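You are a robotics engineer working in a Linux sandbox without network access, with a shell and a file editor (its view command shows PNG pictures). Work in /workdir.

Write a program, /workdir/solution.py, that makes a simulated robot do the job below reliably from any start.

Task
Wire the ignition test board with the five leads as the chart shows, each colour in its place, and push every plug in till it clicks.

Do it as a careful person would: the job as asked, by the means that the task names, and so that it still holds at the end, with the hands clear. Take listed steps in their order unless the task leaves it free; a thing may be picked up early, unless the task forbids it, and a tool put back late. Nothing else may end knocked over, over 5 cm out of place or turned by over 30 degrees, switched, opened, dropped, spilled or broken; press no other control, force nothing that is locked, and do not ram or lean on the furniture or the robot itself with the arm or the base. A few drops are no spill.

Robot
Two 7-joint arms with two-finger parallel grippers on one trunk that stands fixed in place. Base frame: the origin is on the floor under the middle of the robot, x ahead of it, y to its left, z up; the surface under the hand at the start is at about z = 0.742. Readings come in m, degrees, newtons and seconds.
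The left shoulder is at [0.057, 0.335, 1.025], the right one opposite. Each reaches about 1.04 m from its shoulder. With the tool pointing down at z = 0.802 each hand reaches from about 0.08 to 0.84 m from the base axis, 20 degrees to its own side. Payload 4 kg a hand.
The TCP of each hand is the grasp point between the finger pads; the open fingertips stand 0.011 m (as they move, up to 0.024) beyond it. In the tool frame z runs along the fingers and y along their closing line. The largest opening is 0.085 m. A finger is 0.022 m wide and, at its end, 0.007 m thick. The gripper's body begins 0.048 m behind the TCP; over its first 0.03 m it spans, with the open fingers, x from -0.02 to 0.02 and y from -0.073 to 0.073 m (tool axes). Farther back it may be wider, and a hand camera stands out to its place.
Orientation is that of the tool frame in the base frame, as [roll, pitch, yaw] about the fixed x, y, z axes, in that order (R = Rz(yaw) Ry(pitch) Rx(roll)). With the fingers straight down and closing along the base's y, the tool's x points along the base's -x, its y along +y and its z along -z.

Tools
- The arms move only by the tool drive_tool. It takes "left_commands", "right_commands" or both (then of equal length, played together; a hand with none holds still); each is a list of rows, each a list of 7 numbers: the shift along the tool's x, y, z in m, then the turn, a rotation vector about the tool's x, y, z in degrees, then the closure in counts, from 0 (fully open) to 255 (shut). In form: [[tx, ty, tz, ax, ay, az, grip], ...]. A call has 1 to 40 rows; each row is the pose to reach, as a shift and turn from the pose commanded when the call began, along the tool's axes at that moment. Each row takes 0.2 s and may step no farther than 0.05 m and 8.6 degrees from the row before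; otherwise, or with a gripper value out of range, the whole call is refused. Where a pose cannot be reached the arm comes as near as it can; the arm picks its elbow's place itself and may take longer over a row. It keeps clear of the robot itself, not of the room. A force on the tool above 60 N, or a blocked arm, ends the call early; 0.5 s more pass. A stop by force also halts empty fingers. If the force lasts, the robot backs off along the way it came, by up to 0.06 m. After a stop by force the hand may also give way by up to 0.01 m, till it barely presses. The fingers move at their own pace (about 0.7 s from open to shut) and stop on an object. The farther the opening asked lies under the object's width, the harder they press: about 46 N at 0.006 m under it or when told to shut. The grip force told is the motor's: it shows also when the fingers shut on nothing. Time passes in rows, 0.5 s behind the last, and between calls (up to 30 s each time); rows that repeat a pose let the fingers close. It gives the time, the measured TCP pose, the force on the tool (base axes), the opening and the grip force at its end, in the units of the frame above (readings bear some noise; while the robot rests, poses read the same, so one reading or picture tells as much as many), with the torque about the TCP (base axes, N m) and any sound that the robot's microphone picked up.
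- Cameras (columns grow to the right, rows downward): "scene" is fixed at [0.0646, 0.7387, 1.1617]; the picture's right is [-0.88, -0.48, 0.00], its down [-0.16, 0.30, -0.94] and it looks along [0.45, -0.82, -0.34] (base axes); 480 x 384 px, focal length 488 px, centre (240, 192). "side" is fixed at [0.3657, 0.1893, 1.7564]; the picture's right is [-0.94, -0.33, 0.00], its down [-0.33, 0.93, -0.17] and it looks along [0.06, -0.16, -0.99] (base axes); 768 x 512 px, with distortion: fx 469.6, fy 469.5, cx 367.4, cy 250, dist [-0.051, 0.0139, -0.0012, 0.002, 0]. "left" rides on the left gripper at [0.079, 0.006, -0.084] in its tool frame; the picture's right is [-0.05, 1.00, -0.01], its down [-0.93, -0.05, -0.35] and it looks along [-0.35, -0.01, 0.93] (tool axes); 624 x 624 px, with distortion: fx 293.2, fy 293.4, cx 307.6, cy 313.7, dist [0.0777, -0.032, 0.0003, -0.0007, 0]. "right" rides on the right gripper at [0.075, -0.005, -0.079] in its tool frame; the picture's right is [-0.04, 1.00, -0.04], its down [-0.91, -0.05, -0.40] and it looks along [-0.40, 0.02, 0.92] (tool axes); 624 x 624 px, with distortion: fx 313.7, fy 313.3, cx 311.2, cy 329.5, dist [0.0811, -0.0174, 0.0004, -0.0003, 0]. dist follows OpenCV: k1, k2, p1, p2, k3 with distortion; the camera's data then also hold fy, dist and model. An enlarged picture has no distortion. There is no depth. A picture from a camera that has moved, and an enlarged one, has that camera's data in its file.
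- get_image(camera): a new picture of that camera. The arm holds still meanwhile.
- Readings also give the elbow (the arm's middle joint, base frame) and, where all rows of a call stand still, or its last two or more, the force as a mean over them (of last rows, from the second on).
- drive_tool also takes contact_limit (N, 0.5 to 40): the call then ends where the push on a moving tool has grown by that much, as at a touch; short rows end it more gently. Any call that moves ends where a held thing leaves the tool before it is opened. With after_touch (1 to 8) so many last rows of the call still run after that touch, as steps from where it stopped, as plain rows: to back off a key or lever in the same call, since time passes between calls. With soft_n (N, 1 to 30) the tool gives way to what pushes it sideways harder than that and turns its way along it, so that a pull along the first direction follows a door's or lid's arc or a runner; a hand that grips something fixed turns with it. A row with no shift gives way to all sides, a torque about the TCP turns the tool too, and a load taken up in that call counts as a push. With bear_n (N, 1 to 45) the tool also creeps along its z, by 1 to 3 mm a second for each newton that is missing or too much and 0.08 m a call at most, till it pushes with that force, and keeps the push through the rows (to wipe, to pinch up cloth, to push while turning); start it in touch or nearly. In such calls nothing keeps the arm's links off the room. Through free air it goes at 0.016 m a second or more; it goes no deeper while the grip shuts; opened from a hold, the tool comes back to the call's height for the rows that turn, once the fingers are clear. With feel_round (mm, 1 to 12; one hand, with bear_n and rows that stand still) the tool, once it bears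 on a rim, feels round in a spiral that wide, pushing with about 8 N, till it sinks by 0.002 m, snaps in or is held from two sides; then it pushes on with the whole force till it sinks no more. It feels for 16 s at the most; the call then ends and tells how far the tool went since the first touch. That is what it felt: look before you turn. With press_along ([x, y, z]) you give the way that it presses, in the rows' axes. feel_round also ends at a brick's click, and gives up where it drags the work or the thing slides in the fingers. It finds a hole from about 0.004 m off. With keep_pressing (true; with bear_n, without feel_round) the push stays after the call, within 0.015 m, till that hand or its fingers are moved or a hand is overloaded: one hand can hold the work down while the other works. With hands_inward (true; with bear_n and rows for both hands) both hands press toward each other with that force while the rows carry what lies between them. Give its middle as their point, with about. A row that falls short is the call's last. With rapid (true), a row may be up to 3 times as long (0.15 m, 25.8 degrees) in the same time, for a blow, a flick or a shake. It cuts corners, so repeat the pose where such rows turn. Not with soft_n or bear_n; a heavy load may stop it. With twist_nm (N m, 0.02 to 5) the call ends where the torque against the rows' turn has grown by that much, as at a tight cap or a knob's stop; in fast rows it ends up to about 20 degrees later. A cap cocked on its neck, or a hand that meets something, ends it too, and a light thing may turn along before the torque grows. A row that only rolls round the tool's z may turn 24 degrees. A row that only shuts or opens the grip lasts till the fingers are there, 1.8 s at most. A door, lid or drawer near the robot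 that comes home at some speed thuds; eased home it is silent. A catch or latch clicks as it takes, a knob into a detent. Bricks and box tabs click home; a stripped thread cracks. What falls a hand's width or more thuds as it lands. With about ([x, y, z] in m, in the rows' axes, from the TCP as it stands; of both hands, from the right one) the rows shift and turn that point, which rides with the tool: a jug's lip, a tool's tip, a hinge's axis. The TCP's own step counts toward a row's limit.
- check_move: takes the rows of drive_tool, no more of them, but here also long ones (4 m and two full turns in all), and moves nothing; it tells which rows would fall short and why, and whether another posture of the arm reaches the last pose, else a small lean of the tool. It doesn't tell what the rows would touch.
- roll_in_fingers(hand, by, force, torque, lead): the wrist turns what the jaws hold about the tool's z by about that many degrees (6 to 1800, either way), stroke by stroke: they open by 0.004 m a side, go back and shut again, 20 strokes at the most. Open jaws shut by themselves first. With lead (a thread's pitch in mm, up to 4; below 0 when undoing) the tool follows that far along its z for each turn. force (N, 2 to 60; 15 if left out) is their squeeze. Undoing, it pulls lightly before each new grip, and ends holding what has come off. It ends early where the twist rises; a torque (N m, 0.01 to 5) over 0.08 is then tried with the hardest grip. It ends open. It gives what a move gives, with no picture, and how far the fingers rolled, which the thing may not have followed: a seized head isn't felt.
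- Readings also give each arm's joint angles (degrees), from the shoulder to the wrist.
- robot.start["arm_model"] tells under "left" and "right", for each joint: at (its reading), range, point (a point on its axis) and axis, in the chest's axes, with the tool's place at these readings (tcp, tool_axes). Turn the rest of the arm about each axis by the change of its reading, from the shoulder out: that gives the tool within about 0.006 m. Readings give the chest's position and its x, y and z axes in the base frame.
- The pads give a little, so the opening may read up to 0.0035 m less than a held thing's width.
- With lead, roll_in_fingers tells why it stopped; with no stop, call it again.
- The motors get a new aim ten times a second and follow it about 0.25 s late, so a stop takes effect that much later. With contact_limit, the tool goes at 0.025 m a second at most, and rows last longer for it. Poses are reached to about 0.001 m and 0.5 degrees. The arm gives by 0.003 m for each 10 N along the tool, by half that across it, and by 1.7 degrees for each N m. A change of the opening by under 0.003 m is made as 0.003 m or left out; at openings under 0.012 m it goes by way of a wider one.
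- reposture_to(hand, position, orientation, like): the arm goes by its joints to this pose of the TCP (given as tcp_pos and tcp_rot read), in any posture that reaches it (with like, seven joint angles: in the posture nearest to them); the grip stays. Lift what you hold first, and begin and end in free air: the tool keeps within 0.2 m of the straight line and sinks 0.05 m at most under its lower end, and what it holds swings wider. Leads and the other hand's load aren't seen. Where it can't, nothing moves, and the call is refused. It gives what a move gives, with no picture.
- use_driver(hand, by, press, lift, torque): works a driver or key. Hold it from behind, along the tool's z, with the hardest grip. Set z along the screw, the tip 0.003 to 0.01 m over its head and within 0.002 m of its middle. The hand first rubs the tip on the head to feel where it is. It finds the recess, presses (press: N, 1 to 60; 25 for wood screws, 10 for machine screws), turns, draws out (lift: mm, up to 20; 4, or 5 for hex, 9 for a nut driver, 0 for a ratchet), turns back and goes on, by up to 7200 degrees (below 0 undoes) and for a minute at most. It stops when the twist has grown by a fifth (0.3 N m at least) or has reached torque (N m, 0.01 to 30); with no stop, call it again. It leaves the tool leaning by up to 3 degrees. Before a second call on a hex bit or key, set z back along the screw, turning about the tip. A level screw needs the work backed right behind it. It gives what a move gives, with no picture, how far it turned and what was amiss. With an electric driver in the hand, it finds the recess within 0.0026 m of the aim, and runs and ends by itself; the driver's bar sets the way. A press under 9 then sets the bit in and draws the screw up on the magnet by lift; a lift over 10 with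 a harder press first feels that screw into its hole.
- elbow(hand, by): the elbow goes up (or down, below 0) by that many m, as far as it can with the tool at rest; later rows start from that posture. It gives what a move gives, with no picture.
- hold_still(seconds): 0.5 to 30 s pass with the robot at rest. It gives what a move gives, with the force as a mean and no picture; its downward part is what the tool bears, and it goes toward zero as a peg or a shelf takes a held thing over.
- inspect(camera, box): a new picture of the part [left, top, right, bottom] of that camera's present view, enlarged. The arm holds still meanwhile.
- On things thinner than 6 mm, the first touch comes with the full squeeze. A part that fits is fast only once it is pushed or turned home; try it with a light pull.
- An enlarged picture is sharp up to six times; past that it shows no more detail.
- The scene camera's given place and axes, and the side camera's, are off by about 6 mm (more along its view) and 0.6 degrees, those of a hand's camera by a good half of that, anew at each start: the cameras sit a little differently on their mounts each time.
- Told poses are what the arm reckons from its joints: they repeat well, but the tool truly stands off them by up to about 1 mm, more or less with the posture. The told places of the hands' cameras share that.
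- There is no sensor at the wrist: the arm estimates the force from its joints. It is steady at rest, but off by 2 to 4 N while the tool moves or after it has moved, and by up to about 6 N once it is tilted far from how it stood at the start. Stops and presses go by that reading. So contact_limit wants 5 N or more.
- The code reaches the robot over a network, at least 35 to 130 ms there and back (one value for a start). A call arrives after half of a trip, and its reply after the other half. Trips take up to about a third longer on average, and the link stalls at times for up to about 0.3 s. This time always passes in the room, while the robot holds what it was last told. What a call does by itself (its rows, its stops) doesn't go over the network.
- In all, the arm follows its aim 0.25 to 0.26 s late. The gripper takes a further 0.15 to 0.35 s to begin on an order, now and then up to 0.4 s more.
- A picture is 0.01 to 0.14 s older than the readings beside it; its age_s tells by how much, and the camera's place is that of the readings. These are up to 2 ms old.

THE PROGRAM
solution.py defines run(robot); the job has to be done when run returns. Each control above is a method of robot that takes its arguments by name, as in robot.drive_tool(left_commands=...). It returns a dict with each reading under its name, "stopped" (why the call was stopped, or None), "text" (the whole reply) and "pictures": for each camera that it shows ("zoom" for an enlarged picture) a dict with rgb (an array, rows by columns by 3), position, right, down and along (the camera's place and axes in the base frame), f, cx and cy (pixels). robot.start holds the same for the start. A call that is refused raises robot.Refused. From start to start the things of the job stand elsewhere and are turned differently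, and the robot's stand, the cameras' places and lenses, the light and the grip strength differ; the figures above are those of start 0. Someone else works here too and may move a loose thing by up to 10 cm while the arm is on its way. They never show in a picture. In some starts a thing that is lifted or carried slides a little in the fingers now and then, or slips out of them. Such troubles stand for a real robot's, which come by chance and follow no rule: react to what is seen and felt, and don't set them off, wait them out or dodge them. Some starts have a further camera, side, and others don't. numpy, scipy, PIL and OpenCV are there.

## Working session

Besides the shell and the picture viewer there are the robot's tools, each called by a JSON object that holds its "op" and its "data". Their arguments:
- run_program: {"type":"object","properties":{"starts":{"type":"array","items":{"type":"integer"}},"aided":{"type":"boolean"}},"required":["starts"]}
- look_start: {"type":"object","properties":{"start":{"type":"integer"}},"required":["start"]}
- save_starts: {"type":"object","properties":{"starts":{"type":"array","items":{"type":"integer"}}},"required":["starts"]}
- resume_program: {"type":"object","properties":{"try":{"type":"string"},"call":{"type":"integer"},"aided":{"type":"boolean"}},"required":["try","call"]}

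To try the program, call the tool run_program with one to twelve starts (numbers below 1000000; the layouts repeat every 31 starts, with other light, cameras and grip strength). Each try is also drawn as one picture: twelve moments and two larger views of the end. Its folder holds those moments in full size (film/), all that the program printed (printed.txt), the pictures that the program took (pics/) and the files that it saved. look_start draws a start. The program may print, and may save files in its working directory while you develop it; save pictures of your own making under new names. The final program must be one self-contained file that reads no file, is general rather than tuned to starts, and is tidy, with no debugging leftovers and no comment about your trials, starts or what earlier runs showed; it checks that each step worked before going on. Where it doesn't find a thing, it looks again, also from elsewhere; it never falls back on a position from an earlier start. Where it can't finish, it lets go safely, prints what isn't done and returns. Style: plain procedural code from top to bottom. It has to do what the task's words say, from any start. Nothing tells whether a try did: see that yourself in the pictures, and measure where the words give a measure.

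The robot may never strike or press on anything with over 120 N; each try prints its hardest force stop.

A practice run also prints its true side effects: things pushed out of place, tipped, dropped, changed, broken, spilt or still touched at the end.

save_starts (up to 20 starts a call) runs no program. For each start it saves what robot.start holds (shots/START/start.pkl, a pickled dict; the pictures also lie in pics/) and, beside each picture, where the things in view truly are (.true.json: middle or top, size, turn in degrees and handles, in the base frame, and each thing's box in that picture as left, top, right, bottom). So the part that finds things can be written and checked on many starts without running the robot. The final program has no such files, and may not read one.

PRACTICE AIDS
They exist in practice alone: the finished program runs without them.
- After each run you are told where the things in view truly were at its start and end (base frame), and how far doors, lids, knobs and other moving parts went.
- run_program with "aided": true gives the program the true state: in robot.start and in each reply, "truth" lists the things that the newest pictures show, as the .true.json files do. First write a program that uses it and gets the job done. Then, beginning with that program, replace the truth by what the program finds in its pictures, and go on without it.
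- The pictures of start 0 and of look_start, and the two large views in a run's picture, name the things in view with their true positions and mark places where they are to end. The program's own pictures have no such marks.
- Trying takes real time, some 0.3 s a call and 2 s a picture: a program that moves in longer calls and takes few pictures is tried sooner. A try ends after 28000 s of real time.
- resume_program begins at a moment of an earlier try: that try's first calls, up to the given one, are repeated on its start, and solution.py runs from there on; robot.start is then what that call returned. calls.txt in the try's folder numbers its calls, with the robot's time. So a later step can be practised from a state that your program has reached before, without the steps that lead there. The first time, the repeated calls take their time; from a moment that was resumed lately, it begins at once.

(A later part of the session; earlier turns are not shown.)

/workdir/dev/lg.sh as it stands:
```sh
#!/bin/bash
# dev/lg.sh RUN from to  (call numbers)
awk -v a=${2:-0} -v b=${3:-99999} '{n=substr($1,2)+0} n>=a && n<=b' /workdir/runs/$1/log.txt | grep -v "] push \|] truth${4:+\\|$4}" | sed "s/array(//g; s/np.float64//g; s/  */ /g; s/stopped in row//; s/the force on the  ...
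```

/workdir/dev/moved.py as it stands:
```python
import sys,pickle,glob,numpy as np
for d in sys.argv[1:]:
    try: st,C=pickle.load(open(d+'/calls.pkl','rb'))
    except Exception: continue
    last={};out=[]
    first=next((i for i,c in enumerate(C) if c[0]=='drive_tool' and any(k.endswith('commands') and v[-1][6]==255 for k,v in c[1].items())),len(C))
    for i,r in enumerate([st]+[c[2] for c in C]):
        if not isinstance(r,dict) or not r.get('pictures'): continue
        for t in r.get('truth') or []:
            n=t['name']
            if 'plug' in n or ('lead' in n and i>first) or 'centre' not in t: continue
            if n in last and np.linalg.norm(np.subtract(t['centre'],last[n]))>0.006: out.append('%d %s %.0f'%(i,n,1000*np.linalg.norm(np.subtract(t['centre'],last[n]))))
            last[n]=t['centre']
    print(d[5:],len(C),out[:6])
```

{"op": "run_program", "data": {"starts": [32,63,36,5,7,41,65,14], "aided": true}}

```text
start 32: the program ran to its end; ended at 1291 s after 716 calls; force stops 0; side effects: none; picture: runs/047_start32/film.png
truly, at the start (base frame, m): red lead middle [0.484, 0.102, 0.749]; red plug middle [0.596, 0.079, 0.753], turned -125.0 degrees; red plug middle [0.57, 0.006, 0.753], turned -125.0 degrees; orange lead middle [0.434, -0.141, 0.75]; orange plug middle [0.542, -0.142, 0.753], turned -108.0 degrees; orange plug middle [0.553, -0.183, 0.753], turned -101.0 degrees; green lead middle [0.415, 0.334, 0.749]; green plug middle [0.54, 0.286, 0.753], turned -107.0 degrees; green plug middle [0.47, 0.247, 0.753], turned -118.0 degrees; blue lead middle [0.455, -0.081, 0.75]; blue plug middle [0.573, -0.036, 0.753], turned -79.0 degrees; blue plug middle [0.565, -0.081, 0.753], turned -75.0 degrees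; yellow lead middle [0.393, 0.181, 0.749]; yellow plug middle [0.455, 0.222, 0.753], turned -114.0 degrees; yellow plug middle [0.53, 0.198, 0.753], turned -96.0 degrees; ignition test board middle [0.69, 0.088, 0.832], turned -82.0 degrees
truly, at the end (base frame, m): red lead middle [0.531, -0.157, 0.76]; red plug middle [0.636, -0.092, 0.779], turned -82.0 degrees; red plug middle [0.65, -0.193, 0.779], turned -82.0 degrees; orange lead middle [0.517, -0.042, 0.762]; orange plug middle [0.623, 0.009, 0.779], turned -82.0 degrees; orange plug middle [0.631, -0.05, 0.779], turned -82.0 degrees; green lead middle [0.551, -0.064, 0.77]; green plug middle [0.644, -0.15, 0.779], turned -79.0 degrees; green plug middle [0.617, 0.051, 0.779], turned -82.0 degrees; blue lead middle [0.499, 0.179, 0.76]; blue plug middle [0.606, 0.136, 0.779], turned -83.0 degrees; blue plug middle [0.59, 0.252, 0.779], turned -82.0 degrees; yellow lead middle [0.497, 0.238, 0.76]; yellow plug middle [0.6, 0.178, 0.779], turned -83.0 degrees; yellow plug middle [0.581, 0.327, 0.779], turned -82.0 degrees; head washer middle [0.408, 0.504, 0.765], turned -53.0 degrees
10 of 10 plugs are home.

start 63: the program ran to its end; ended at 1269 s after 717 calls; force stops 0; side effects: none; picture: runs/047_start63/film.png
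truly, at the start (base frame, m): red lead middle [0.484, 0.102, 0.749]; red plug middle [0.595, 0.079, 0.753], turned -126.0 degrees; red plug middle [0.57, 0.006, 0.753], turned -124.0 degrees; orange lead middle [0.434, -0.14, 0.75]; orange plug middle [0.543, -0.139, 0.753], turned -106.0 degrees; orange plug middle [0.553, -0.183, 0.753], turned -101.0 degrees; green lead middle [0.412, 0.333, 0.749]; green plug middle [0.542, 0.286, 0.753], turned -108.0 degrees; green plug middle [0.464, 0.256, 0.753], turned -108.0 degrees; blue lead middle [0.455, -0.08, 0.75]; blue plug middle [0.573, -0.036, 0.753], turned -79.0 degrees; blue plug middle [0.566, -0.083, 0.753], turned -78.0 degrees; yellow lead middle [0.388, 0.184, 0.749]; yellow plug middle [0.438, 0.205, 0.753], turned -135.0 degrees; yellow plug middle [0.53, 0.196, 0.753], turned -96.0 degrees; dowel sleeve middle [0.366, 0.472, 0.764], turned -53.0 degrees
truly, at the end (base frame, m): red lead middle [0.542, -0.144, 0.762]; red plug middle [0.649, -0.192, 0.779], turned -83.0 degrees; red plug middle [0.636, -0.091, 0.779], turned -82.0 degrees; orange lead middle [0.516, -0.037, 0.769]; orange plug middle [0.623, 0.009, 0.778], turned -83.0 degrees; orange plug middle [0.631, -0.049, 0.779], turned 97.0 degrees; green lead middle [0.528, -0.061, 0.761]; green plug middle [0.618, 0.052, 0.779], turned -82.0 degrees; green plug middle [0.644, -0.15, 0.779], turned -83.0 degrees; blue lead middle [0.496, 0.182, 0.771]; blue plug middle [0.607, 0.137, 0.779], turned -83.0 degrees; blue plug middle [0.591, 0.253, 0.779], turned -71.0 degrees; yellow lead middle [0.483, 0.238, 0.764]; yellow plug middle [0.581, 0.327, 0.779], turned -83.0 degrees; yellow plug middle [0.601, 0.179, 0.779], turned -83.0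 degrees; head washer middle [0.408, 0.504, 0.765], turned -53.0 degrees
10 of 10 plugs are home.

start 36: the program ran to its end; ended at 1101 s after 662 calls; force stops 0; side effects: none; picture: runs/047_start36/film.png
truly, at the start (base frame, m): red lead middle [0.447, 0.157, 0.75]; red plug middle [0.522, 0.224, 0.754], turned -80.0 degrees; red plug middle [0.571, 0.194, 0.754], turned -51.0 degrees; orange lead middle [0.471, -0.129, 0.75]; orange plug middle [0.542, -0.017, 0.754], turned -49.0 degrees; orange plug middle [0.573, -0.096, 0.754], turned -31.0 degrees; green lead middle [0.323, 0.388, 0.75]; green plug middle [0.459, 0.417, 0.754], turned -107.0 degrees; green plug middle [0.388, 0.343, 0.754], turned -39.0 degrees; blue lead middle [0.474, 0.043, 0.75]; blue plug middle [0.596, 0.067, 0.754], turned -77.0 degrees; blue plug middle [0.57, 0.03, 0.754], turned -52.0 degrees; yellow lead middle [0.376, 0.288, 0.75]; yellow plug middle [0.47, 0.368, 0.754], turned -55.0 degrees; yellow plug middle [0.495, 0.272, 0.754], turned -104.0 degrees; ignition test board middle [0.679, 0.124, 0.832], turned -80.0 degrees
truly, at the end (base frame, m): red lead middle [0.571, -0.02, 0.763]; red plug middle [0.669, -0.079, 0.779], turned -94.0 degrees; red plug middle [0.676, 0.02, 0.779], turned -94.0 degrees; orange lead middle [0.65, 0.036, 0.772]; orange plug middle [0.679, 0.063, 0.779], turned -95.0 degrees; orange plug middle [0.683, 0.12, 0.779], turned -94.0 degrees; green lead middle [0.579, 0.078, 0.761]; green plug middle [0.671, -0.037, 0.779], turned 86.0 degrees; green plug middle [0.686, 0.162, 0.779], turned -94.0 degrees; blue lead middle [0.593, 0.318, 0.774]; blue plug middle [0.692, 0.246, 0.779], turned -94.0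 degrees; blue plug middle [0.701, 0.361, 0.779], turned -70.0 degrees; yellow lead middle [0.591, 0.369, 0.762]; yellow plug middle [0.706, 0.435, 0.779], turned -94.0 degrees; yellow plug middle [0.696, 0.288, 0.779], turned -94.0 degrees; dowel sleeve middle [0.429, 0.609, 0.765], turned -40.0 degrees
10 of 10 plugs are home.

start 5: the program ran to its end; ended at 1058 s after 586 calls; force stops 0; side effects: none; picture: runs/047_start5/film.png
truly, at the start (base frame, m): red lead middle [0.447, 0.155, 0.75]; red plug middle [0.523, 0.224, 0.754], turned -76.0 degrees; red plug middle [0.57, 0.193, 0.754], turned -51.0 degrees; orange lead middle [0.468, -0.126, 0.75]; orange plug middle [0.542, -0.018, 0.754], turned -50.0 degrees; orange plug middle [0.573, -0.095, 0.754], turned -36.0 degrees; green lead middle [0.322, 0.389, 0.75]; green plug middle [0.459, 0.417, 0.754], turned -107.0 degrees; green plug middle [0.387, 0.343, 0.754], turned -40.0 degrees; blue lead middle [0.474, 0.044, 0.75]; blue plug middle [0.596, 0.067, 0.754], turned -77.0 degrees; blue plug middle [0.571, 0.03, 0.754], turned -53.0 degrees; yellow lead middle [0.375, 0.288, 0.75]; yellow plug middle [0.47, 0.368, 0.754], turned -56.0 degrees; yellow plug middle [0.495, 0.272, 0.754], turned -104.0 degrees; dowel sleeve middle [0.429, 0.609, 0.765], turned -40.0 degrees
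truly, at the end (base frame, m): red lead middle [0.531, -0.111, 0.761]; red plug middle [0.634, -0.054, 0.779], turned -80.0 degrees; red plug middle [0.651, -0.153, 0.779], turned -80.0 degrees; orange lead middle [0.519, -0.014, 0.76]; orange plug middle [0.627, -0.013, 0.779], turned -80.0 degrees; orange plug middle [0.617, 0.044, 0.779], turned -80.0 degrees; green lead middle [0.526, -0.02, 0.762]; green plug middle [0.644, -0.111, 0.779], turned 100.0 degrees; green plug middle [0.61, 0.085, 0.779], turned -80.0 degrees; blue lead middle [0.484, 0.209, 0.759]; blue plug middle [0.595, 0.168, 0.779], turned -80.0 degrees; blue plug middle [0.575, 0.282, 0.779], turned -80.0 degrees; yellow lead middle [0.468, 0.259, 0.761]; yellow plug middle [0.562, 0.355, 0.779], turned -80.0 degrees; yellow plug middle [0.588, 0.21, 0.779], turned -80.0 degrees; dowel sleeve middle [0.429, 0.609, 0.765], turned -40.0 degrees
10 of 10 plugs are home.

start 7: the program ran to its end; ended at 1540 s after 887 calls; force stops 0; side effects: none; picture: runs/047_start7/film.png
truly, at the start (base frame, m): red lead middle [0.402, 0.039, 0.734]; red plug middle [0.512, 0.069, 0.737], turned -109.0 degrees; red plug middle [0.503, -0.037, 0.737], turned -133.0 degrees; orange lead middle [0.427, -0.271, 0.734]; orange plug middle [0.506, -0.182, 0.737], turned -66.0 degrees; orange plug middle [0.553, -0.265, 0.737], turned -71.0 degrees; green lead middle [0.384, 0.237, 0.734]; green plug middle [0.496, 0.208, 0.737], turned -127.0 degrees; green plug middle [0.456, 0.138, 0.737], turned -147.0 degrees; blue lead middle [0.373, -0.152, 0.734]; blue plug middle [0.458, -0.088, 0.737], turned -87.0 degrees; blue plug middle [0.487, -0.119, 0.737], turned -79.0 degrees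; yellow lead middle [0.319, 0.078, 0.734]; yellow plug middle [0.438, 0.117, 0.737], turned -114.0 degrees; yellow plug middle [0.408, -0.027, 0.737], turned -119.0 degrees; dowel sleeve middle [0.418, 0.423, 0.749], turned -48.0 degrees
truly, at the end (base frame, m): red lead middle [0.661, -0.217, 0.744]; red plug middle [0.744, -0.125, 0.761], turned -70.0 degrees; red plug middle [0.777, -0.212, 0.761], turned -70.0 degrees; orange lead middle [0.626, -0.11, 0.744]; orange plug middle [0.731, -0.088, 0.761], turned -70.0 degrees; orange plug middle [0.713, -0.037, 0.761], turned -69.0 degrees; green lead middle [0.635, -0.127, 0.743]; green plug middle [0.698, -0.001, 0.761], turned -69.0 degrees; green plug middle [0.763, -0.175, 0.761], turned -70.0 degrees; blue lead middle [0.555, 0.086, 0.755]; blue plug middle [0.672, 0.073, 0.761], turned -70.0 degrees; blue plug middle [0.635, 0.173, 0.761], turned 85.0 degrees; yellow lead middle [0.533, 0.133, 0.744]; yellow plug middle [0.611, 0.237, 0.761], turned -70.0 degrees; yellow plug middle [0.657, 0.109, 0.761], turned -70.0 degrees; dowel sleeve middle [0.418, 0.423, 0.749], turned -48.0 degrees
10 of 10 plugs are home.

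start 41: the program ran to its end; ended at 1076 s after 621 calls; force stops 0; side effects: none; picture: runs/047_start41/film.png
truly, at the start (base frame, m): red lead middle [0.365, -0.095, 0.738]; red plug middle [0.471, -0.032, 0.739], turned -76.0 degrees; red plug middle [0.475, -0.086, 0.739], turned -68.0 degrees; orange lead middle [0.474, -0.344, 0.735]; orange plug middle [0.541, -0.258, 0.739], turned -51.0 degrees; orange plug middle [0.613, -0.344, 0.739], turned -88.0 degrees; green lead middle [0.361, 0.265, 0.735]; green plug middle [0.486, 0.323, 0.739], turned -69.0 degrees; green plug middle [0.442, 0.154, 0.739], turned -132.0 degrees; blue lead middle [0.42, -0.178, 0.737]; blue plug middle [0.522, -0.162, 0.739], turned -39.0 degrees; blue plug middle [0.522, -0.218, 0.739], turned -96.0 degrees; yellow lead middle [0.393, 0.075, 0.735]; yellow plug middle [0.518, 0.144, 0.739], turned -69.0 degrees; yellow plug middle [0.488, 0.043, 0.739], turned -70.0 degrees; plug cap middle [0.507, 0.457, 0.765], turned -118.0 degrees
truly, at the end (base frame, m): red lead middle [0.504, -0.235, 0.752]; red plug middle [0.622, -0.272, 0.765], turned 98.0 degrees; red plug middle [0.608, -0.172, 0.765], turned 98.0 degrees; orange lead middle [0.498, -0.125, 0.744]; orange plug middle [0.602, -0.129, 0.765], turned -82.0 degrees; orange plug middle [0.594, -0.071, 0.765], turned -82.0 degrees; green lead middle [0.5, -0.143, 0.75]; green plug middle [0.589, -0.029, 0.765], turned -82.0 degrees; green plug middle [0.616, -0.23, 0.764], turned -82.0 degrees; blue lead middle [0.457, 0.109, 0.747]; blue plug middle [0.561, 0.172, 0.765], turned -82.0 degrees; blue plug middle [0.577, 0.056, 0.765], turned -82.0 degrees; yellow lead middle [0.451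, 0.158, 0.748]; yellow plug middle [0.55, 0.246, 0.765], turned -82.0 degrees; yellow plug middle [0.571, 0.098, 0.765], turned -82.0 degrees; plug cap middle [0.507, 0.457, 0.765], turned -118.0 degrees
10 of 10 plugs are home.

start 65: the program ran to its end; ended at 1378 s after 753 calls; force stops 0; side effects: none; picture: runs/047_start65/film.png
truly, at the start (base frame, m): red lead middle [0.364, -0.181, 0.751]; red plug middle [0.456, -0.115, 0.754], turned -47.0 degrees; red plug middle [0.473, -0.184, 0.754], turned -103.0 degrees; orange lead middle [0.377, -0.367, 0.75]; orange plug middle [0.453, -0.363, 0.754], turned -125.0 degrees; orange plug middle [0.509, -0.408, 0.754], turned -108.0 degrees; green lead middle [0.429, 0.042, 0.752]; green plug middle [0.532, 0.101, 0.754], turned -59.0 degrees; green plug middle [0.542, 0.049, 0.754], turned -76.0 degrees; blue lead middle [0.374, -0.307, 0.752]; blue plug middle [0.459, -0.223, 0.754], turned -69.0 degrees; blue plug middle [0.498, -0.343, 0.754], turned -104.0 degrees; yellow lead middle [0.432, -0.011, 0.75]; yellow plug middle [0.546, -0.008, 0.754], turned -86.0 degrees; yellow plug middle [0.532, -0.078, 0.754], turned -117.0 degrees; ignition test board middle [0.667, -0.17, 0.826], turned -94.0 degrees
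truly, at the end (base frame, m): red lead middle [0.481, -0.355, 0.759]; red plug middle [0.578, -0.411, 0.777], turned -96.0 degrees; red plug middle [0.587, -0.319, 0.777], turned -96.0 degrees; orange lead middle [0.484, -0.241, 0.776]; orange plug middle [0.591, -0.281, 0.777], turned 75.0 degrees; orange plug middle [0.596, -0.227, 0.777], turned -19.0 degrees; green lead middle [0.5, -0.272, 0.766]; green plug middle [0.582, -0.372, 0.777], turned -97.0 degrees; green plug middle [0.6, -0.189, 0.777], turned -95.0 degrees; blue lead middle [0.509, -0.048, 0.77]; blue plug middle [0.608, -0.111, 0.777], turned -96.0 degrees; blue plug middle [0.618, -0.004, 0.777], turned 2.0 degrees; yellow lead middle [0.509, 0.01, 0.76]; yellow plug middle [0.624, 0.063, 0.777], turned -95.0 degrees; yellow plug middle [0.611, -0.072, 0.777], turned -96.0 degrees; head washer middle [0.45, 0.388, 0.767], turned -141.0 degrees
10 of 10 plugs are home.

start 14: the program ran to its end; ended at 1212 s after 661 calls; force stops 0; side effects: none; picture: runs/047_start14/film.png
truly, at the start (base frame, m): red lead middle [0.484, -0.021, 0.752]; red plug middle [0.595, -0.046, 0.756], turned -112.0 degrees; red plug middle [0.59, -0.069, 0.756], turned -110.0 degrees; orange lead middle [0.565, -0.287, 0.752]; orange plug middle [0.644, -0.217, 0.756], turned -91.0 degrees; orange plug middle [0.704, -0.316, 0.756], turned -89.0 degrees; green lead middle [0.376, 0.162, 0.751]; green plug middle [0.507, 0.139, 0.756], turned -113.0 degrees; green plug middle [0.453, 0.132, 0.756], turned -77.0 degrees; blue lead middle [0.427, -0.13, 0.752]; blue plug middle [0.555, -0.147, 0.756], turned -110.0 degrees; blue plug middle [0.507, -0.198, 0.756], turned -135.0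 degrees; yellow lead middle [0.559, 0.033, 0.752]; yellow plug middle [0.639, 0.121, 0.756], turned -22.0 degrees; yellow plug middle [0.655, 0.063, 0.756], turned -27.0 degrees; dowel sleeve middle [0.454, 0.478, 0.766], turned -77.0 degrees
truly, at the end (base frame, m): red lead middle [0.573, -0.186, 0.763]; red plug middle [0.681, -0.224, 0.779], turned -164.0 degrees; red plug middle [0.679, -0.127, 0.78], turned 91.0 degrees; orange lead middle [0.572, -0.079, 0.763]; orange plug middle [0.678, -0.087, 0.78], turned -89.0 degrees; orange plug middle [0.676, -0.031, 0.78], turned -88.0 degrees; green lead middle [0.574, -0.09, 0.763]; green plug middle [0.675, 0.01, 0.78], turned -88.0 degrees; green plug middle [0.68, -0.183, 0.78], turned -89.0 degrees; blue lead middle [0.563, 0.131, 0.762]; blue plug middle [0.67, 0.204, 0.78], turned -88.0 degrees; blue plug middle [0.673, 0.092, 0.78], turned -89.0 degrees; yellow lead middle [0.574, 0.202, 0.761]; yellow plug middle [0.672, 0.133, 0.78], turned -89.0 degrees; yellow plug middle [0.669, 0.275, 0.78], turned -88.0 degrees; dowel sleeve middle [0.454, 0.478, 0.766], turned -77.0 degrees
10 of 10 plugs are home.
```

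```bash
cd /workdir; python3 dev/moved.py runs/047*; grep -H "gives way" runs/047*/log.txt | cut -c6-100; python3 dev/story.py runs/047* | cut -c1-420
```

```text
047_start14 661 []
047_start32 716 []
047_start36 662 ['263 ignition test board 99']
047_start41 621 []
047_start5 586 []
047_start63 717 []
047_start65 753 []
047_start7 887 ['402 ignition test board 82']
047_start36/log.txt:[354] gives way 0 16.0581 0.0195
047_start7/log.txt:[160] gives way 0 19.8299 0.0182
047_start7/log.txt:[302] gives way 9 19.4992 0.0185
047_start7/log.txt:[490] gives way 10 19.9193 0.0184
== runs/047_start14
62 g(-178,134,6 y-21) 5l out(-148,-102 c-0.21) *
112 g(-158,-76,6 y-44) 9r *
159 y(-46,110,6 y61) 2l out(-100,266 c-0.32) *
211 y(-128,280,6 y106) 0l *
260 b(-184,-202,6 y-44) 3l out(-138,250 c-0.25) *
311 b(-158,222,6 y39) 1l blocked cord 1.6 lay(-240,182 y76)
345 b(-236,182,6 y76) 1l *
395 r(-100,-76,6 y-14) 8r blocked
412 o(-48,-226,6 y1) 7r out(-132,14 c-0.26) *
461 o(-148,6,6 y91) 6r *
512 r(-94,-52,6 y-21) 8r blocked cord 2.4 out(-90,-140 c-0.29)
551 r(-44,-144,6 y16) 8r out(-100,-236 c-0.32) *
602 r(-150,-250,6 y-111) 10r * SEATS
== runs/047_start32
62 y(-80,160,6 y0) 0l out(-96,138 c-0.31) *
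109 y(-138,150,6 y-105) 2l felt9.0 *
160 b(-72,-80,6 y15) 3l out(-132,166 c-0.21) *
213 b(-142,164,12 y98) 1l *
266 r(-32,32,6 y-15) 8r out(-100,-246 c-0.32) *
316 r(-140,-264,6 y-37) 10r *
366 o(-70,-184,12 y-82) 7r blocked
383 g(-100,212,6 y-37) 5l blocked
400 o(-86,-186,6 y-97) 7r blocked cord 2.3 out(-100,-102 c-0.32)
438 g(-60,246,6 y-15) 5l blocked cord 2.9 out(-100,0 c-0.32)
470 g(-102,-38,6 y8) 5l out(-160,-114 c-0.21) *
523 g(-218,-80,12 y-157) 9l width 0.0179 lay(-232,-36 y8)
558 g(-222,-38,12 y-7) 9r *
605 o(-118,-216,6 y53) 7r out(-114,-20 c-0.29) *
656 o(-102,46,6 y45) 6r * SEATS
== runs/047_start36
62 b(-28,-16,6 y10) 3l out(-86,260 c-0.25) *
111 b(-140,256,6 y77) 1l *
171 o(-100,-92,6 y40) 7r out(-100,-20 c-0.30) *
221 o(-116,-22,6 y107) 6r * BOARD SEATS
315 y(-238,192,6 y34) 0l out(-136,98 c-0.27) * BOARD SEATS
406 y(-164,108,6 y-72) 2l *
456 g(-324,154,6 y48) 5l out(-148,-200 c-0.27) *
503 g(-142,-158,12 y-57) 9r *
550 r(-132,20,6 y41) 8r out(-100,-242 c-0.32) *
599 r(-142,-232,6 y-87) 10r * SEATS
== runs/047_start41
65 y(-106,84,6 y23) 2l out(-100,278 c-0.32) *
116 y(-138,272,6 y60) 0l *
168 b(-106,-178,6 y-7) 3l out(-86,224 c-0.28) *
226 b(-112,236,12 y68) 1l *
278 r(-78,-142,6 y-22) 8r out(-90,-272 c-0.28) *
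324 r(-132,-268,6 y-37) 10r *
372 o(-92,-220,6 y38) 7r out(-100,-20 c-0.30) *
420 o(-104,-12,6 y90) 6r *
468 g(-68,362,6 y23) 5l out(-96,-112 c-0.13) *
521 g(-116,-100,6 y-15) 9r blocked cord 2.4 lay(-164,-16 y-52)
559 g(-154,-6,6 y-30) 9r * SEATS
== runs/047_start5
62 b(-30,-16,6 y10) 3l out(-136,184 c-0.25) *
114 b(-188,194,6 y138) 1r lay(-226,166 y10)
145 b(-222,176,12 y40) 1l *
193 o(-98,-90,6 y40) 7r out(-100,-18 c-0.30) *
240 o(-124,-22,6 y115) 6r *
289 g(-186,292,6 y55) 5l out(-100,-200 c-0.32) *
339 g(-82,-168,6 y-35) 9r *
386 y(-102,300,6 y32) 0l out(-138,192 c-0.23) *
436 y(-158,190,6 y-58) 2l *
482 r(-68,152,12 y33) 8r out(-100,-242 c-0.32) *
528 r(-114,-232,6 y3) 10r * SEATS
== runs/047_start63
62 y(-82,156,6 y-8) 2l out(-86,316 c-0.28) *
110 y(-124,298,6 y22) 0l held(lean 1 s0.84) lay(-86,338 y7)
147 y(-80,336,6 y22) 0l *
199 b(-68,-80,6 y15) 3l out(-88,192 c-0.30) *
243 b(-124,186,6 y60) 1l *
293 r(-68,-36,6 y-30) 8r out(-114,-264 c-0.30) *
343 r(-146,-248,6 y-90) 10r *
391 o(-96,-192,24 y-90) 7r blocked
408 g(-140,220,12 y-23) 5l blocked
425 g(-58,244,6 y-15) 5l out(-124,-126 c-0.24) *
478 g(-140,-92,6 y-30) 9r * BOARD SEATS
556 o(-86,-204,6 y-90) 7r blocked
573 o(-96,-162,40 y-75) 7r blocked cord 2.9 out(-100,-102 c-0.32)
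605 o(-114,-304,6 y-68) 7r out(-136,10 c-0.26) *
655 o(-170,-20,6 y149) 6r * SEATS
== runs/047_start65
60 r(-134,-4,6 y-12) 8r out(-120,-260 c-0.28) felt7.1 *
110 r(-138,-254,6 y-72) 10r *
160 g(-84,232,6 y11) 5r out(-100,-98 c-0.23) *
211 g(-126,-100,6 y-49) 9r *
264 y(-76,178,6 y3) 0l out(-100,116 c-0.32) * BOARD SEATS
346 y(-118,142,11 y-50) 2l *
397 b(-148,-46,6 y17) 3r out(-100,190 c-0.31) *
446 b(-108,180,6 y25) 1l *
495 o(-82,-226,6 y-20) 7r blocked
512 o(-132,-186,6 y-28) 7r blocked
529 o(-132,-184,11 y-28) 7r blocked cord 1.9 out(-144,-44 c-0.25)
566 o(-118,-74,6 y47) 7r blocked
583 o(-108,-210,11 y-20) 7r blocked
600 o(-108,-212,6 y-20) 7r blocked cord 0.0 out(-146,-42 c-0.25)
638 o(-120,-242,6 y2) 7r out(-118,-12 c-0.29) *
691 o(-104,10,6 y32) 6r * SEATS
== runs/047_start7
62 y(-198,-26,6 y-26) 2l out(-96,260 c-0.31) *
114 y(-114,258,6 y20) 0l * BOARD SEATS
211 g(-100,194,11 y-34) 5l out(-86,-158 c-0.25) *
260 g(-82,-130,6 y-19) 9r * BOARD SEATS
353 r(-102,62,6 y-25) 8r out(-100,-230 c-0.31) lay(-84,-128 y5) BOARD SEATS
452 r(-238,-154,6 y-18) 10r out(-100,-132 c-0.32) * BOARD SEATS
538 r(-112,-132,6 y35) 8r *
593 b(-148,-54,6 y-10) 3l blocked
610 o(-258,-104,6 y20) 7r out(-132,-6 c-0.27) *
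668 o(-188,4,6 y110) 6r *
726 b(-162,-66,6 y5) 3l blocked cord 2.1 out(-100,78 c-0.32)
757 b(-92,68,6 y13) 3l out(-100,186 c-0.32) *
816 b(-124,176,11 y58) 1l * SEATS
```

```bash
cd /workdir && python3 v/ev.py 047_start36:263 12; python3 v/ev.py 047_start7:402 22; dev/lg.sh 047_start7 150 175 | cut -c1-120
```

```text
== 047_start36 246 263 move [89. 44.  0.] -13.0 snaps before 3
249  r[-25,-43,26] F[-8,-1,3] w13  
250  r[-22,-42,26] F[-8,-1,2] w13  
251  r[-21,-42,26] F[-10,-1,3] w13  
252  r[-20,-42,26] F[-14,-3,5] w13  
253  r[-20,-42,27] F[-18,-4,5] w12  
254  r[-18,-42,26] F[-20,-4,4] w12  
255  r[-16,-42,26] F[-20,-6,4] w12  
256  r[-16,-42,26] F[-25,-7,6] w12  
257  r[1,-43,28] F[-2,-1,1] w0 snap,thud 
258  r[1,-43,27] F[-2,-1,1] w0  
259  r[1,-43,28] F[-1,-1,1] w22  
260  r[-11,-44,86] F[0,-1,-1] w22  
== 047_start7 381 402 move [82. -8.  0.] 15.0 snaps before 4
382  r[-26,-131,32] F[-2,3,-1] w12  
383  r[-19,-130,31] F[-7,2,0] w12  
384  r[-17,-130,31] F[-8,0,-2] w12  
385  r[-16,-130,31] F[-11,0,-1] w12  
386  r[-8,-129,33] F[1,1,-1] w12  
387  r[-5,-130,33] F[0,2,0] w12  
388  r[-4,-131,33] F[-1,3,-2] w12  
389  r[-29,-130,33] F[1,3,-2] w12  
[152] entered 0.004 [-0.000 -0.000] [-6.4 0.3 0.9]
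[160] gives way 0 19.8 0.018
[164] stop  13 (right hand): limit
[164] touched True [-1.2 0.170 0.42 ]
[165] holding 15 [8.3 3.4 6.7 ]
[170] holding 30 [16.0 4.8 20.7 ]
[173] heard snap
[174] eased 0.012 [-3.7 0.815 -0.7 ]
```

```bash
cd /workdir && cat src/50_grip.py
```

```text
# ---------------------------------------------------------------- gripping

def hand_at(pose, opening=0.026):
    """Points on the outside of a hand in this pose."""
    boxes = [((-0.011, 0.011), opening / 2 + 0.015, (-0.02, 0.024)),
             ((-0.018, 0.018), opening / 2 + 0.035, (-0.04, -0.02)), ((-0.020, 0.020), 0.068, (-0.09, -0.05)),
             ((-0.039, 0.039), 0.04, (-0.25, -0.10)), ((-0.056, -0.03), 0.018, (-0.125, -0.083)),
             ((0.06, 0.105), 0.028, (-0.12, -0.075)), ((0.04, 0.088), 0.048, (-0.17, -0.143))]
    grid = np.mgrid[0:1:3j, -1:1:5j, 0:1:4j].reshape(3, -1).T
    points = [grid * [xs[1] - xs[0], half, zs[1] - zs[0]] + [xs[0], 0, zs[0]] for xs, half, zs in boxes]
    return pose[0] + np.vstack(points) @ pose[1].T


def board_clearance(job, points, boxes=BOARD_BOXES):
    points, boxes = to_board(job["board"], points)[:, None], boxes * job["board"][4]
    return np.maximum(boxes[:, 0] - points, points - boxes[:, 1]).max(2).min()


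def can_turn_to(job, hand, point, yaw):
    inward = -SIDES[hand] * yaw_of(point - job["shoulder"][hand])
    return -172 < SIDES[hand] * yaw < 140 - 0.7 * inward


def clash(beads, tip, axes, opening, margin):
    """How much lead lies in the way of fingers that come down to tip and close."""
    x, y, z = ((beads[:, :3] - tip) @ axes).T
    radius = beads[:, 3]
    outer = opening / 2 + np.where(z - radius < -0.006, 2 * PAD_THICK, PAD_THICK)
    depth = np.min([PAD_HALF + margin - np.abs(x), outer + margin - np.abs(y), 0.0003 - z], axis=0) + radius
    beside = np.abs(y) > opening / 2 + PAD_THICK
    return (np.clip(depth / 0.0015, 0, 1) * np.where(beside & (radius < 0.003), 0.05, 1)).sum()


def beads_around(job, plug, beads):
    """The beads near a plug that are neither it nor the beginning of its cord."""
    size = job["board"][4]
    along, left, up = in_plug(plug["pose"] * [1, 1, 1, 1, 1, 0], beads[:, :3]).T
    behind = np.maximum(-along - (BODY_HALF + TAIL_LENGTH) * size, 0)
    own = ((beads[:, 4] == plug["colour"]) & (along < BODY_HALF * size + 0.003) & (behind < 0.015)
           & (np.abs(left) < BODY_RADIUS * size + 0.0008) & (np.abs(up) < 0.025))
    return beads[~own & (np.hypot(along, left) < 0.06)]


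def insertion_pose(job, socket, tilt):
    """About where the hand is when it has pushed a plug home."""
    axes = tool_axes(job["board"][3], tilt)
    return socket_points(job["board"])[socket] - 0.012 * heading(job["board"][3]) - FINGERTIP * axes[:, 2], axes


def can_push(job, hand, socket, tilt):
    """Whether this hand reaches a socket and leaves the other hand room to hold the board."""
    return (SOCKETS[socket] * SIDES[hand] > -0.125
            and stretch(job, hand, insertion_pose(job, socket, tilt)) < WRIST_REACH - 0.022)


def push_effort(job, hand, socket):
    return 3 * stretch(job, hand, insertion_pose(job, socket, 9)) - 4 * SOCKETS[socket] * SIDES[hand]


def pusher_for(job, socket):
    return min(SIDES, key=lambda hand: (not can_push(job, hand, socket, 24), push_effort(job, hand, socket)))


def plan_grip(job, hand, plug, beads, socket=None, margin=0.0012):
    """The best grip on a plug's body, fit for that socket if one is given."""
    table, size = job["board"][2], job["board"][4]
    middle, (yaw, pitch, roll) = plug["pose"][:3], plug["pose"][3:]
    if not can_turn_to(job, hand, middle, yaw):
        return None
    beads = beads_around(job, plug, beads)
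    width = 2 * size * (BODY_ROUND + (BODY_RADIUS - BODY_ROUND) * np.abs(heading(roll)).sum())
    best = None
    for lean, lean_cost in ((9, 0), (6, 0.4), (16, 0.6), (24, 1.5)):
        tilt = float(np.clip(lean + pitch, -20, 35))
        axes = tool_axes(yaw, tilt)
        if socket is not None and not (5 < tilt - pitch < 30 and can_push(job, hand, socket, tilt - pitch)):
            continue
        corner = PAD_HALF * abs(np.sin(np.radians(tilt)))
        for back, back_cost in ((0.003, 0), (0.007, 0.6), (0.011, 1.6)):
            centre = middle + (BODY_HALF * size - PAD_HALF - back) * heading(yaw, pitch)
            pose = centre - (FINGERTIP - 0.004) * axes[:, 2], axes
            if stretch(job, hand, pose) > WRIST_REACH - 0.012 or board_clearance(job, hand_at(pose)) < 0.002:
                continue
            deepest = min(centre[2] - table - corner - 0.0008, 0.006)
            for depth in {deepest, min(deepest, 0.003), min(deepest, centre[2] - table - corner - 0.0042 * size)}:
                if depth < -0.0003:
                    continue
                for gap, shift in ((0.006, 0), (0.004, 0), (0.002, 0), (0.004, 0.0022), (0.004, -0.0022)):
                    tip = centre - depth * UP + shift * axes[:, 1]
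                    blocked = clash(beads, tip, axes, width + 2 * gap, margin)
                    cost = (lean_cost + back_cost + 0.7 * blocked + 150 * (0.006 - gap + abs(shift))
                            + 500 * max(0.0028 - depth, 0) - 20 * depth - 30 * abs(shift))
                    if best is None or cost < best["cost"]:
                        best = {"cost": cost, "blocked": blocked, "tip": tip, "axes": axes, "shift": shift,
                                "opening": width + 2 * gap, "depth": depth, "tilt": tilt, "yaw": yaw}
    return best


def plan_cord_grip(job, hand, plug, from_far_end):
    """The best grip on a plug's cord, close to the plug (or to the cord's far end)."""
    table, beads = job["board"][2], job["scene"]["beads"]
    cord, run = trace_cord(beads, plug)
    if from_far_end:
        cord, run = cord[::-1], 0.04 + run[-1] - run[::-1]
    best = None
    for ahead in run[(run > 0.027) & (run < min(0.19, run[-1] - 0.008))]:
        piece = cord[np.abs(run - ahead) < 0.012]
        middle = piece.mean(0)
        others = beads[np.linalg.norm(beads[:, :2] - middle[:2], axis=1) < 0.04]
        apart = cKDTree(cord[np.abs(run - ahead) < 0.025, :2]).query(others[:, :2])[0]
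        others = others[(others[:, 4] != plug["colour"]) | (apart > 0.0045)]
        effort = (25 * ahead + 4 * np.linalg.norm(middle - job["shoulder"][hand])
                  + 8 * setbacks(job, dict(plug, pose=middle), "cord"))
        for turn, height in itertools.product((0, 180), {-0.0004, max(piece[:, 2].min() - table - 0.007, -0.0004)}):
            yaw = wrap(yaw_of(piece[0] - piece[-1]) + turn)
            axes = tool_axes(yaw, 0)
            low = np.r_[middle[:2], table + height]
            pose = low + FINGERTIP * UP, axes
            if (not can_turn_to(job, hand, low, yaw) or stretch(job, hand, pose) > WRIST_REACH - 0.012
                    or board_clearance(job, hand_at(pose)) < 0.004):
                continue
            for opening, shift in ((0.017, 0), (0.013, 0), (0.013, 0.003), (0.013, -0.003)):
                tip = low + shift * axes[:, 1]
                blocked = clash(others, tip, axes, opening, 0.001) + 9 * (shift != 0 and ahead < 0.037)
                cost = effort + 0.7 * blocked + turn / 180 + 80 * (0.017 - opening + abs(shift) + height)
                if best is None or cost < best["cost"]:
                    best = {"cost": cost, "blocked": blocked, "tip": tip, "axes": axes, "opening": opening,
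                            "ahead": ahead, "turn": turn, "hand": hand}
    return best


def feel_table(job, hand):
    """Touch a free spot of the table, to know the height of the fingertips."""
    spot = free_spot(job, from_board(job["board"], [-0.13, 0.12 * SIDES[hand], 0]), [hand])
    axes = tool_axes(job["board"][3], 0)
    job["grip"][hand] = closure(0.014)
    rest(job, OTHER[hand])
    if not travel(job, hand, (spot + (FINGERTIP + 0.008) * UP, axes)):
        return
    if not drive(job, hand, [(spot + (FINGERTIP - 0.006) * UP, axes)], 0.0007, contact_limit=5):
        offset = pose_of(job, hand)[0][2] - spot[2] - FINGERTIP
        log('touch', hand, spot, offset, force_of(job, hand))  #DEV
        if abs(offset) < 0.003:
            job["tip_offset"][hand] = offset
    move(job, hand, [(spot + (FINGERTIP + 0.05) * UP, axes)])


def rate_spots(job, wish, hands, ignored):
    """Points of the table before the board, and how crowded, far from the wished one or out of reach each is."""
    grid = table_grid(job["board"], (-0.28, -0.34), (-0.04, 0.40), 0.002)
    seen = np.array([labels_at(view, grid + 0.002 * UP) for view in job["scene"]["views"]])
    seen[seen == ignored] = TABLE
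    bare = cv2.morphologyEx((seen == TABLE).any(0).astype(np.uint8), cv2.MORPH_CLOSE, disc(3)) > (seen >= 0).any(0)
    room = ndimage.distance_transform_edt(np.pad(bare, 1))[21:-21, 21:-21].ravel() * 0.002
    spots = grid[20:-20, 20:-20].reshape(-1, 3)
    cost = np.linalg.norm(spots - wish, axis=1) - np.interp(room, [0, 0.025, 0.04], [0, 0.25, 0.32])
    for hand in hands:
        cost += 20 * np.maximum(np.linalg.norm((spots - job["shoulder"][hand])[:, :2], axis=1) - 0.68, 0)
    return spots, cost


def free_spot(job, wish, hands, other_end=None, ignored=TABLE):
    """A roomy point of the table, near the wished one and in reach of the hands and the lead."""
    spots, cost = rate_spots(job, wish, hands, ignored)
    if other_end is not None:
        cost += 10 * np.maximum(np.linalg.norm(spots - other_end, axis=1) - 0.25, 0)
    return spots[cost.argmin()]


def hover(job, hand, grip):
    """Bring the open fingers over a grip."""
    job["grip"][hand] = closure(grip["opening"])
    return travel(job, hand, (grip["tip"] - (FINGERTIP + 0.05) * grip["axes"][:, 2], grip["axes"]))


def close_on(job, hand, grip):
    """Come down along the fingers and shut them: the width held, or None if the way was barred."""
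    axes = grip["axes"]
    point = grip["tip"] - FINGERTIP * axes[:, 2] + job["tip_offset"][hand] * UP
    if drive(job, hand, [(point - 0.014 * axes[:, 2], axes)], 0.005, contact_limit=7):
        trim(job, hand, point - 0.014 * axes[:, 2], np.zeros(3), 0.0008)
        aim = job["aim"][hand][0] + 0.014 * axes[:, 2]
        if drive(job, hand, [(aim, axes)], 0.002, contact_limit=6):
            trim(job, hand, point, np.zeros(3), 0.0008)
    short = (point - pose_of(job, hand)[0]) @ axes[:, 2]
    log('down', (pose_of(job, hand)[0] - point) @ axes * 1000, force_of(job, hand))  #DEV
    return set_opening(job, hand, 0) if short < 0.0025 else None


def let_go(job, hand, opening=0.022, then=0.055):
    """Open the fingers a little and draw them back along their length, opening on so that nothing stays wedged."""
    set_opening(job, hand, max(opening, job["reading"][hand + "_width"] + 0.004))
    point, axes = job["aim"][hand]
    if then > opening:
        drive(job, hand, [(point - 0.01 * axes[:, 2], axes)], 0.005)
        set_opening(job, hand, then)
    drive(job, hand, [within_reach(job, hand, (point - 0.06 * axes[:, 2], axes))], 0.015)


def body_width(job, roll):
    return 2 * BODY_RADIUS * job["board"][4] * np.abs(heading(roll)).sum()


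def holds_body(job, hand):
    return body_width(job, 0) - 0.0016 < job["reading"][hand + "_width"] < body_width(job, 45) + 0.001


def held_roll(job, hand):
    """How far a plug's body is rolled between the fingers: 0 is held by two faces, 45 by two edges."""
    return min((0, 15, 25, 45), key=lambda roll: abs(body_width(job, roll) - 0.0004 - job["reading"][hand + "_width"]))


def fit_held(job, view, held, slide=0.0, turn=0.0, with_pin=True):
    """Fit the plug in the fingers, beginning from where it was, slid and turned so much."""
    tcp, axes = view["tool"]
    middle, rolled = held["middle"] + [slide, 0, 0], [0, 0, held["twist"] * held_roll(job, view["hand"])]
    turned = axes @ Rotation.from_euler("y", turn, degrees=True).as_matrix() @ held["axes"]
    angles = Rotation.from_matrix(turned).as_euler("ZYX", degrees=True) * [1, -1, 1] + rolled

    def doubts(pose):
        return np.r_[((pose[:3] - tcp) @ axes - middle) / [0.002, 0.001, 0.001],
                     turn_between(turned, frame(*pose[3:] - rolled)) / [0.3, 4, 0.3]]

    plug = {"colour": held["colour"], "pose": np.r_[tcp + axes @ middle, angles]}
    plug = fit_plug(job, [view], plug, doubts, (0.003, 0.0015, 0.001, 0.0005), with_pin)
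    pin = from_plug(plug["pose"], [(BODY_HALF + PIN_LENGTH) * job["board"][4], 0, 0])
    return dict(held, middle=(plug["pose"][:3] - tcp) @ axes, pin=(pin - tcp) @ axes,
                axes=axes.T @ frame(*plug["pose"][3:] - rolled), support=plug["support"])


def held_plug(job, hand, held):
    """Measure how the plug sits in the fingers: its middle, pin's end and axes in the tool frame."""
    if not holds_body(job, hand):
        return None
    tcp, axes = pose_of(job, hand)
    view = label_colours(job, look_at(job, hand, tcp + axes @ held["middle"], 0.032))
    best = {"support": 0.0}
    for slide, turn in ((0, 0), (0.004, 0), (-0.004, 0), (0, 14), (0, -14), (0.008, 0), (0, 28), (0, -28)):
        best = max(fit_held(job, view, held, slide, turn), best, key=lambda fit: fit["support"])
        if best["support"] > 0.7:
            break
    log('held', best['middle'] * 1000, 'lean', lean_of(best), 'was', held['middle'] * 1000, lean_of(held), 'support', best['support'])  #DEV
    return best if best["support"] > 0.5 else None


def lean_of(held):
    """The hand's tilt that makes the held plug level."""
    return np.degrees(np.arctan2(held["axes"][2, 0], -held["axes"][0, 0]))


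def laying_tilt(held):
    return np.clip(lean_of(held), -10, 25)


def pick_up(job, hand, plug, grip):
    """Grip a plug's body and lift it: how it sits in the fingers, or None with the hand empty."""
    if not hover(job, hand, grip):
        return None
    view = label_colours(job, look_at(job, hand, plug["pose"][:3], 0.045))
    seen = fit_plug(job, [view], plug, lambda pose: (pose - plug["pose"]) / [0.001, 0.001, 0.0001, 2, 0.3, 0.3])
    shift = (seen["pose"][:3] - plug["pose"][:3]) @ grip["axes"]
    log('again', shift * 1000, seen['pose'][3] - plug['pose'][3], seen['support'])  #DEV
    if seen["support"] < 0.3 or np.linalg.norm(shift) > 0.004:
        return None
    width = close_on(job, hand, dict(grip, tip=grip["tip"] + shift[1] * grip["axes"][:, 1]))
    log('width', width)  #DEV
    roll = (plug["pose"][5] + 45) % 90 - 45
    allowed = 0.003 if setbacks(job, plug, "missed") else 0.0016
    if width is None or not holds_body(job, hand) or all(abs(width - body_width(job, r)) > allowed for r in (0, roll, 45)):
        let_go(job, hand, grip["opening"])
        return None
    tcp, axes = pose_of(job, hand)
    middle = (plug["pose"][:3] + job["tip_offset"][hand] * UP - tcp) @ axes * [1, 0, 1]
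    held = {"colour": plug["colour"], "middle": middle, "axes": axes.T @ frame(grip["yaw"], plug["pose"][4]),
            "twist": 1 if roll > 0 else -1}
    held["pin"] = middle + (BODY_HALF + PIN_LENGTH) * job["board"][4] * held["axes"][:, 0]

    # A pin that lies under a cord is first drawn straight back.
    along, left, up = in_plug(plug["pose"] * [1, 1, 1, 1, 1, 0], job["scene"]["beads"][:, :3]).T
    covered = ((along > 0.016) & (along < 0.032) & (np.abs(left) < 0.005) & (up > 0)).sum() > 2
    point = job["aim"][hand][0]
    if covered:
        point = point - 0.022 * heading(grip["yaw"])
        drive(job, hand, [(point, grip["axes"])], 0.003, contact_limit=8)
    drive(job, hand, [(point - 0.025 * grip["axes"][:, 2], grip["axes"])], 0.005, contact_limit=10)
    return held


def carry(job, hand, goal, other_end, slack=0.28, lowest=0.07):
    """Take a lead's end to a pose, high enough for its cord to clear the others. False if it pulls."""
    board = job["board"]
    begin, begin_axes = job["aim"][hand]
    for top in (min(0.03 + 1.3 * np.linalg.norm((goal[0] - begin)[:2]), 0.22), 0):
        way = []
        for part in np.linspace(0, 1, 6):
            local = to_board(board, begin + part * (goal[0] - begin))
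            local[0] = min(local[0], -0.10)
            apart = 0.2 if other_end is None else np.linalg.norm((from_board(board, local) - other_end)[:2])
            local[2] = FINGERTIP + max(min(np.sqrt(max(slack ** 2 - apart ** 2, 0)), top), lowest)
            way.append(within_reach(job, hand, (from_board(board, local), axes_between(begin_axes, goal[1], part))))
        if can_follow(job, hand, way + [goal]):
            break
    return move(job, hand, way + [goal], 0.02, contact_limit=8)


def hanging_pose(job, hand, foot, height, trail):
    """The pose from which a lead, trailing the fingers so far, hangs down on a point of the table."""
    yaw = np.clip(yaw_of(foot - job["shoulder"][hand]), -50, 50)
    return unfolded(job, hand, foot + trail * heading(yaw) + height * UP, tool_axes(yaw, 45))


def lift_out(job, hand, height, trail):
    """Draw the held lead up, out from under the others, till it hangs free. False if it catches."""
    point, axes = job["aim"][hand]
    into, left, _ = to_board(job["board"], point)
    top = hanging_pose(job, hand, from_board(job["board"], [np.clip(into, -0.15, -0.09), left, 0]), height, trail)
    low = point + 0.1 * UP
    way = [within_reach(job, hand, (low + part * (top[0] - low), axes_between(axes, top[1], part)))
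           for part in np.linspace(0, 1, 5)]
    return move(job, hand, way, 0.02, contact_limit=9)


def lay_out(job, hand, colour, goal, socket, ahead=0.0, turn=0):
    """Lift a loose lead clear and come down to a pose so that its far plug ends ready for a socket.

    That plug lands first, on a free spot; the cord is then drawn away from the board and laid in a bow.
    """
    board = job["board"]
    length, trail = HANGING_LENGTH * board[4] - ahead, -0.06 if turn else 0.045
    if not lift_out(job, hand, length + 0.055, trail):
        return False
    end = to_board(board, goal[0] + FINGERTIP * goal[1][:, 2])
    wish = from_board(board, [-0.10, SOCKETS[socket] * board[4], 0])
    spots, cost = rate_spots(job, wish, {hand, pusher_for(job, socket)}, colour)
    into, left, _ = to_board(board, spots).T
    apart = np.abs(left - end[1])
    cost += 20 * (np.abs(into - np.clip(into, -0.17, -0.085)) + np.abs(apart - np.clip(apart, 0.08, 0.24)))
    into, left = into[cost.argmin()], left[cost.argmin()]
    log('layout', into, left, cost.min())  #DEV
    top = hanging_pose(job, hand, from_board(board, [into + 0.03, left, 0]), length + 0.055, trail)
    depth = max((length - into - abs(left - end[1])) / 2, 0.12)
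    corners = np.array([to_board(board, top[0] + FINGERTIP * top[1][:, 2])[:2], [-depth, left], [-depth, end[1]], end[:2]])
    run = np.r_[0, np.cumsum(np.linalg.norm(np.diff(corners, axis=0), axis=1))]
    way = []
    for corner, part in zip(corners, run / run[-1]):
        axes = axes_between(top[1], goal[1], min(1.5 * part, 1))
        tip = from_board(board, [*corner, length + part * (end[2] - length)])
        way.append(unfolded(job, hand, tip, axes))
    return move(job, hand, [top] * 4 + way + [goal], 0.02, contact_limit=9)


def lay_down(job, hand, wish, hands, other_end, ahead=0.0, turn=0, tilt=0.0):
    """Lay a plug on a free spot, pointing to the board, and let go. It is held ahead of the fingers so far."""
    board = job["board"]
    spot = free_spot(job, wish, hands, other_end)

    def awkwardness(yaw):
        fingers = spot - ahead * heading(yaw)
        apart = 0 if other_end is None else np.linalg.norm(fingers - other_end)
        return (abs(yaw - board[3]) / 60 + 60 * max(-0.24 - to_board(board, fingers)[0], 0)
                + 60 * max(apart + ahead - 0.31, 0) + 9 * (not can_turn_to(job, hand, fingers, wrap(yaw + turn))))

    yaw = min(board[3] + np.arange(-75, 76, 15), key=awkwardness)
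    axes = tool_axes(wrap(yaw + turn), tilt)
    above = within_reach(job, hand, (spot - 0.4 * ahead * heading(yaw) + (FINGERTIP + 0.04 + ahead) * UP, axes))
    down = spot - ahead * heading(yaw) + (FINGERTIP + 0.006) * UP
    log('lay', to_board(board, spot), yaw)  #DEV
    if not carry(job, hand, above, other_end, 0.28 - ahead, 0.04 + ahead):
        point, axes = job["aim"][hand]
        into, left, _ = to_board(board, point)
        down = from_board(board, [np.clip(into, -0.28, -0.09), left, FINGERTIP + 0.008])
    drive(job, hand, [within_reach(job, hand, (down, axes))], 0.008, contact_limit=7)
    let_go(job, hand)


def spread_out(job, hand, colour, socket, ahead=0.0, turn=0, tilt=0.0):
    """Lay a whole lead anew, on top of the others, and let go."""
    wish = from_board(job["board"], [-0.12, SOCKETS[socket] + 0.15 * SIDES[hand], 0])
    spot = free_spot(job, wish, [hand], None, colour) - min(ahead, 0.06) * heading(job["board"][3])
    axes = tool_axes(job["board"][3], tilt)
    if lay_out(job, hand, colour, (spot + (FINGERTIP + 0.04) * UP, axes), socket, ahead, turn):
        drive(job, hand, [(spot + (FINGERTIP + 0.006) * UP, axes)], 0.008, contact_limit=7)
        let_go(job, hand)
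    else:
        lay_down(job, hand, job["aim"][hand][0], [hand], None, ahead, turn, tilt)


def choose_cord_grip(job, plug, from_far_end):
    """A grip on a plug's cord that is still the best once its place has been seen from near."""
    seen_at = [] if from_far_end else [plug["pose"][:3] - 0.015 * heading(plug["pose"][3])]
    while True:
        grips = [plan_cord_grip(job, hand, plug, from_far_end) for hand in SIDES]
        grip = min(filter(None, grips), default=None, key=lambda grip: grip["cost"])
        if grip is None or len(seen_at) > 3 or any(np.linalg.norm(grip["tip"] - at) < 0.045 for at in seen_at):
            return grip
        close_look(job, grip["hand"], grip["tip"])
        seen_at.append(grip["tip"])


def draw_clear(job, plug, socket, other_end, from_far_end=False):
    """Lift a lead by its cord, near a plug, and lay it so that a plug can be gripped."""
    grip = choose_cord_grip(job, plug, from_far_end)
    log('cord grip', grip and {a: b for a, b in grip.items() if a != 'axes'})  #DEV
    if grip is None:
        return
    hand = grip["hand"]
    note_setback(job, dict(plug, pose=grip["tip"]), "cord")
    rest(job, OTHER[hand])
    if not hover(job, hand, grip):
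        return
    width = close_on(job, hand, grip)
    log('cord width', width)  #DEV
    if width is None or width > 0.0145:
        let_go(job, hand, grip["opening"])
    elif other_end is None:
        spread_out(job, hand, plug["colour"], socket, grip["ahead"], grip["turn"])
    else:
        lay_down(job, hand, grip["tip"], {hand, pusher_for(job, socket)}, other_end, grip["ahead"], grip["turn"])
```

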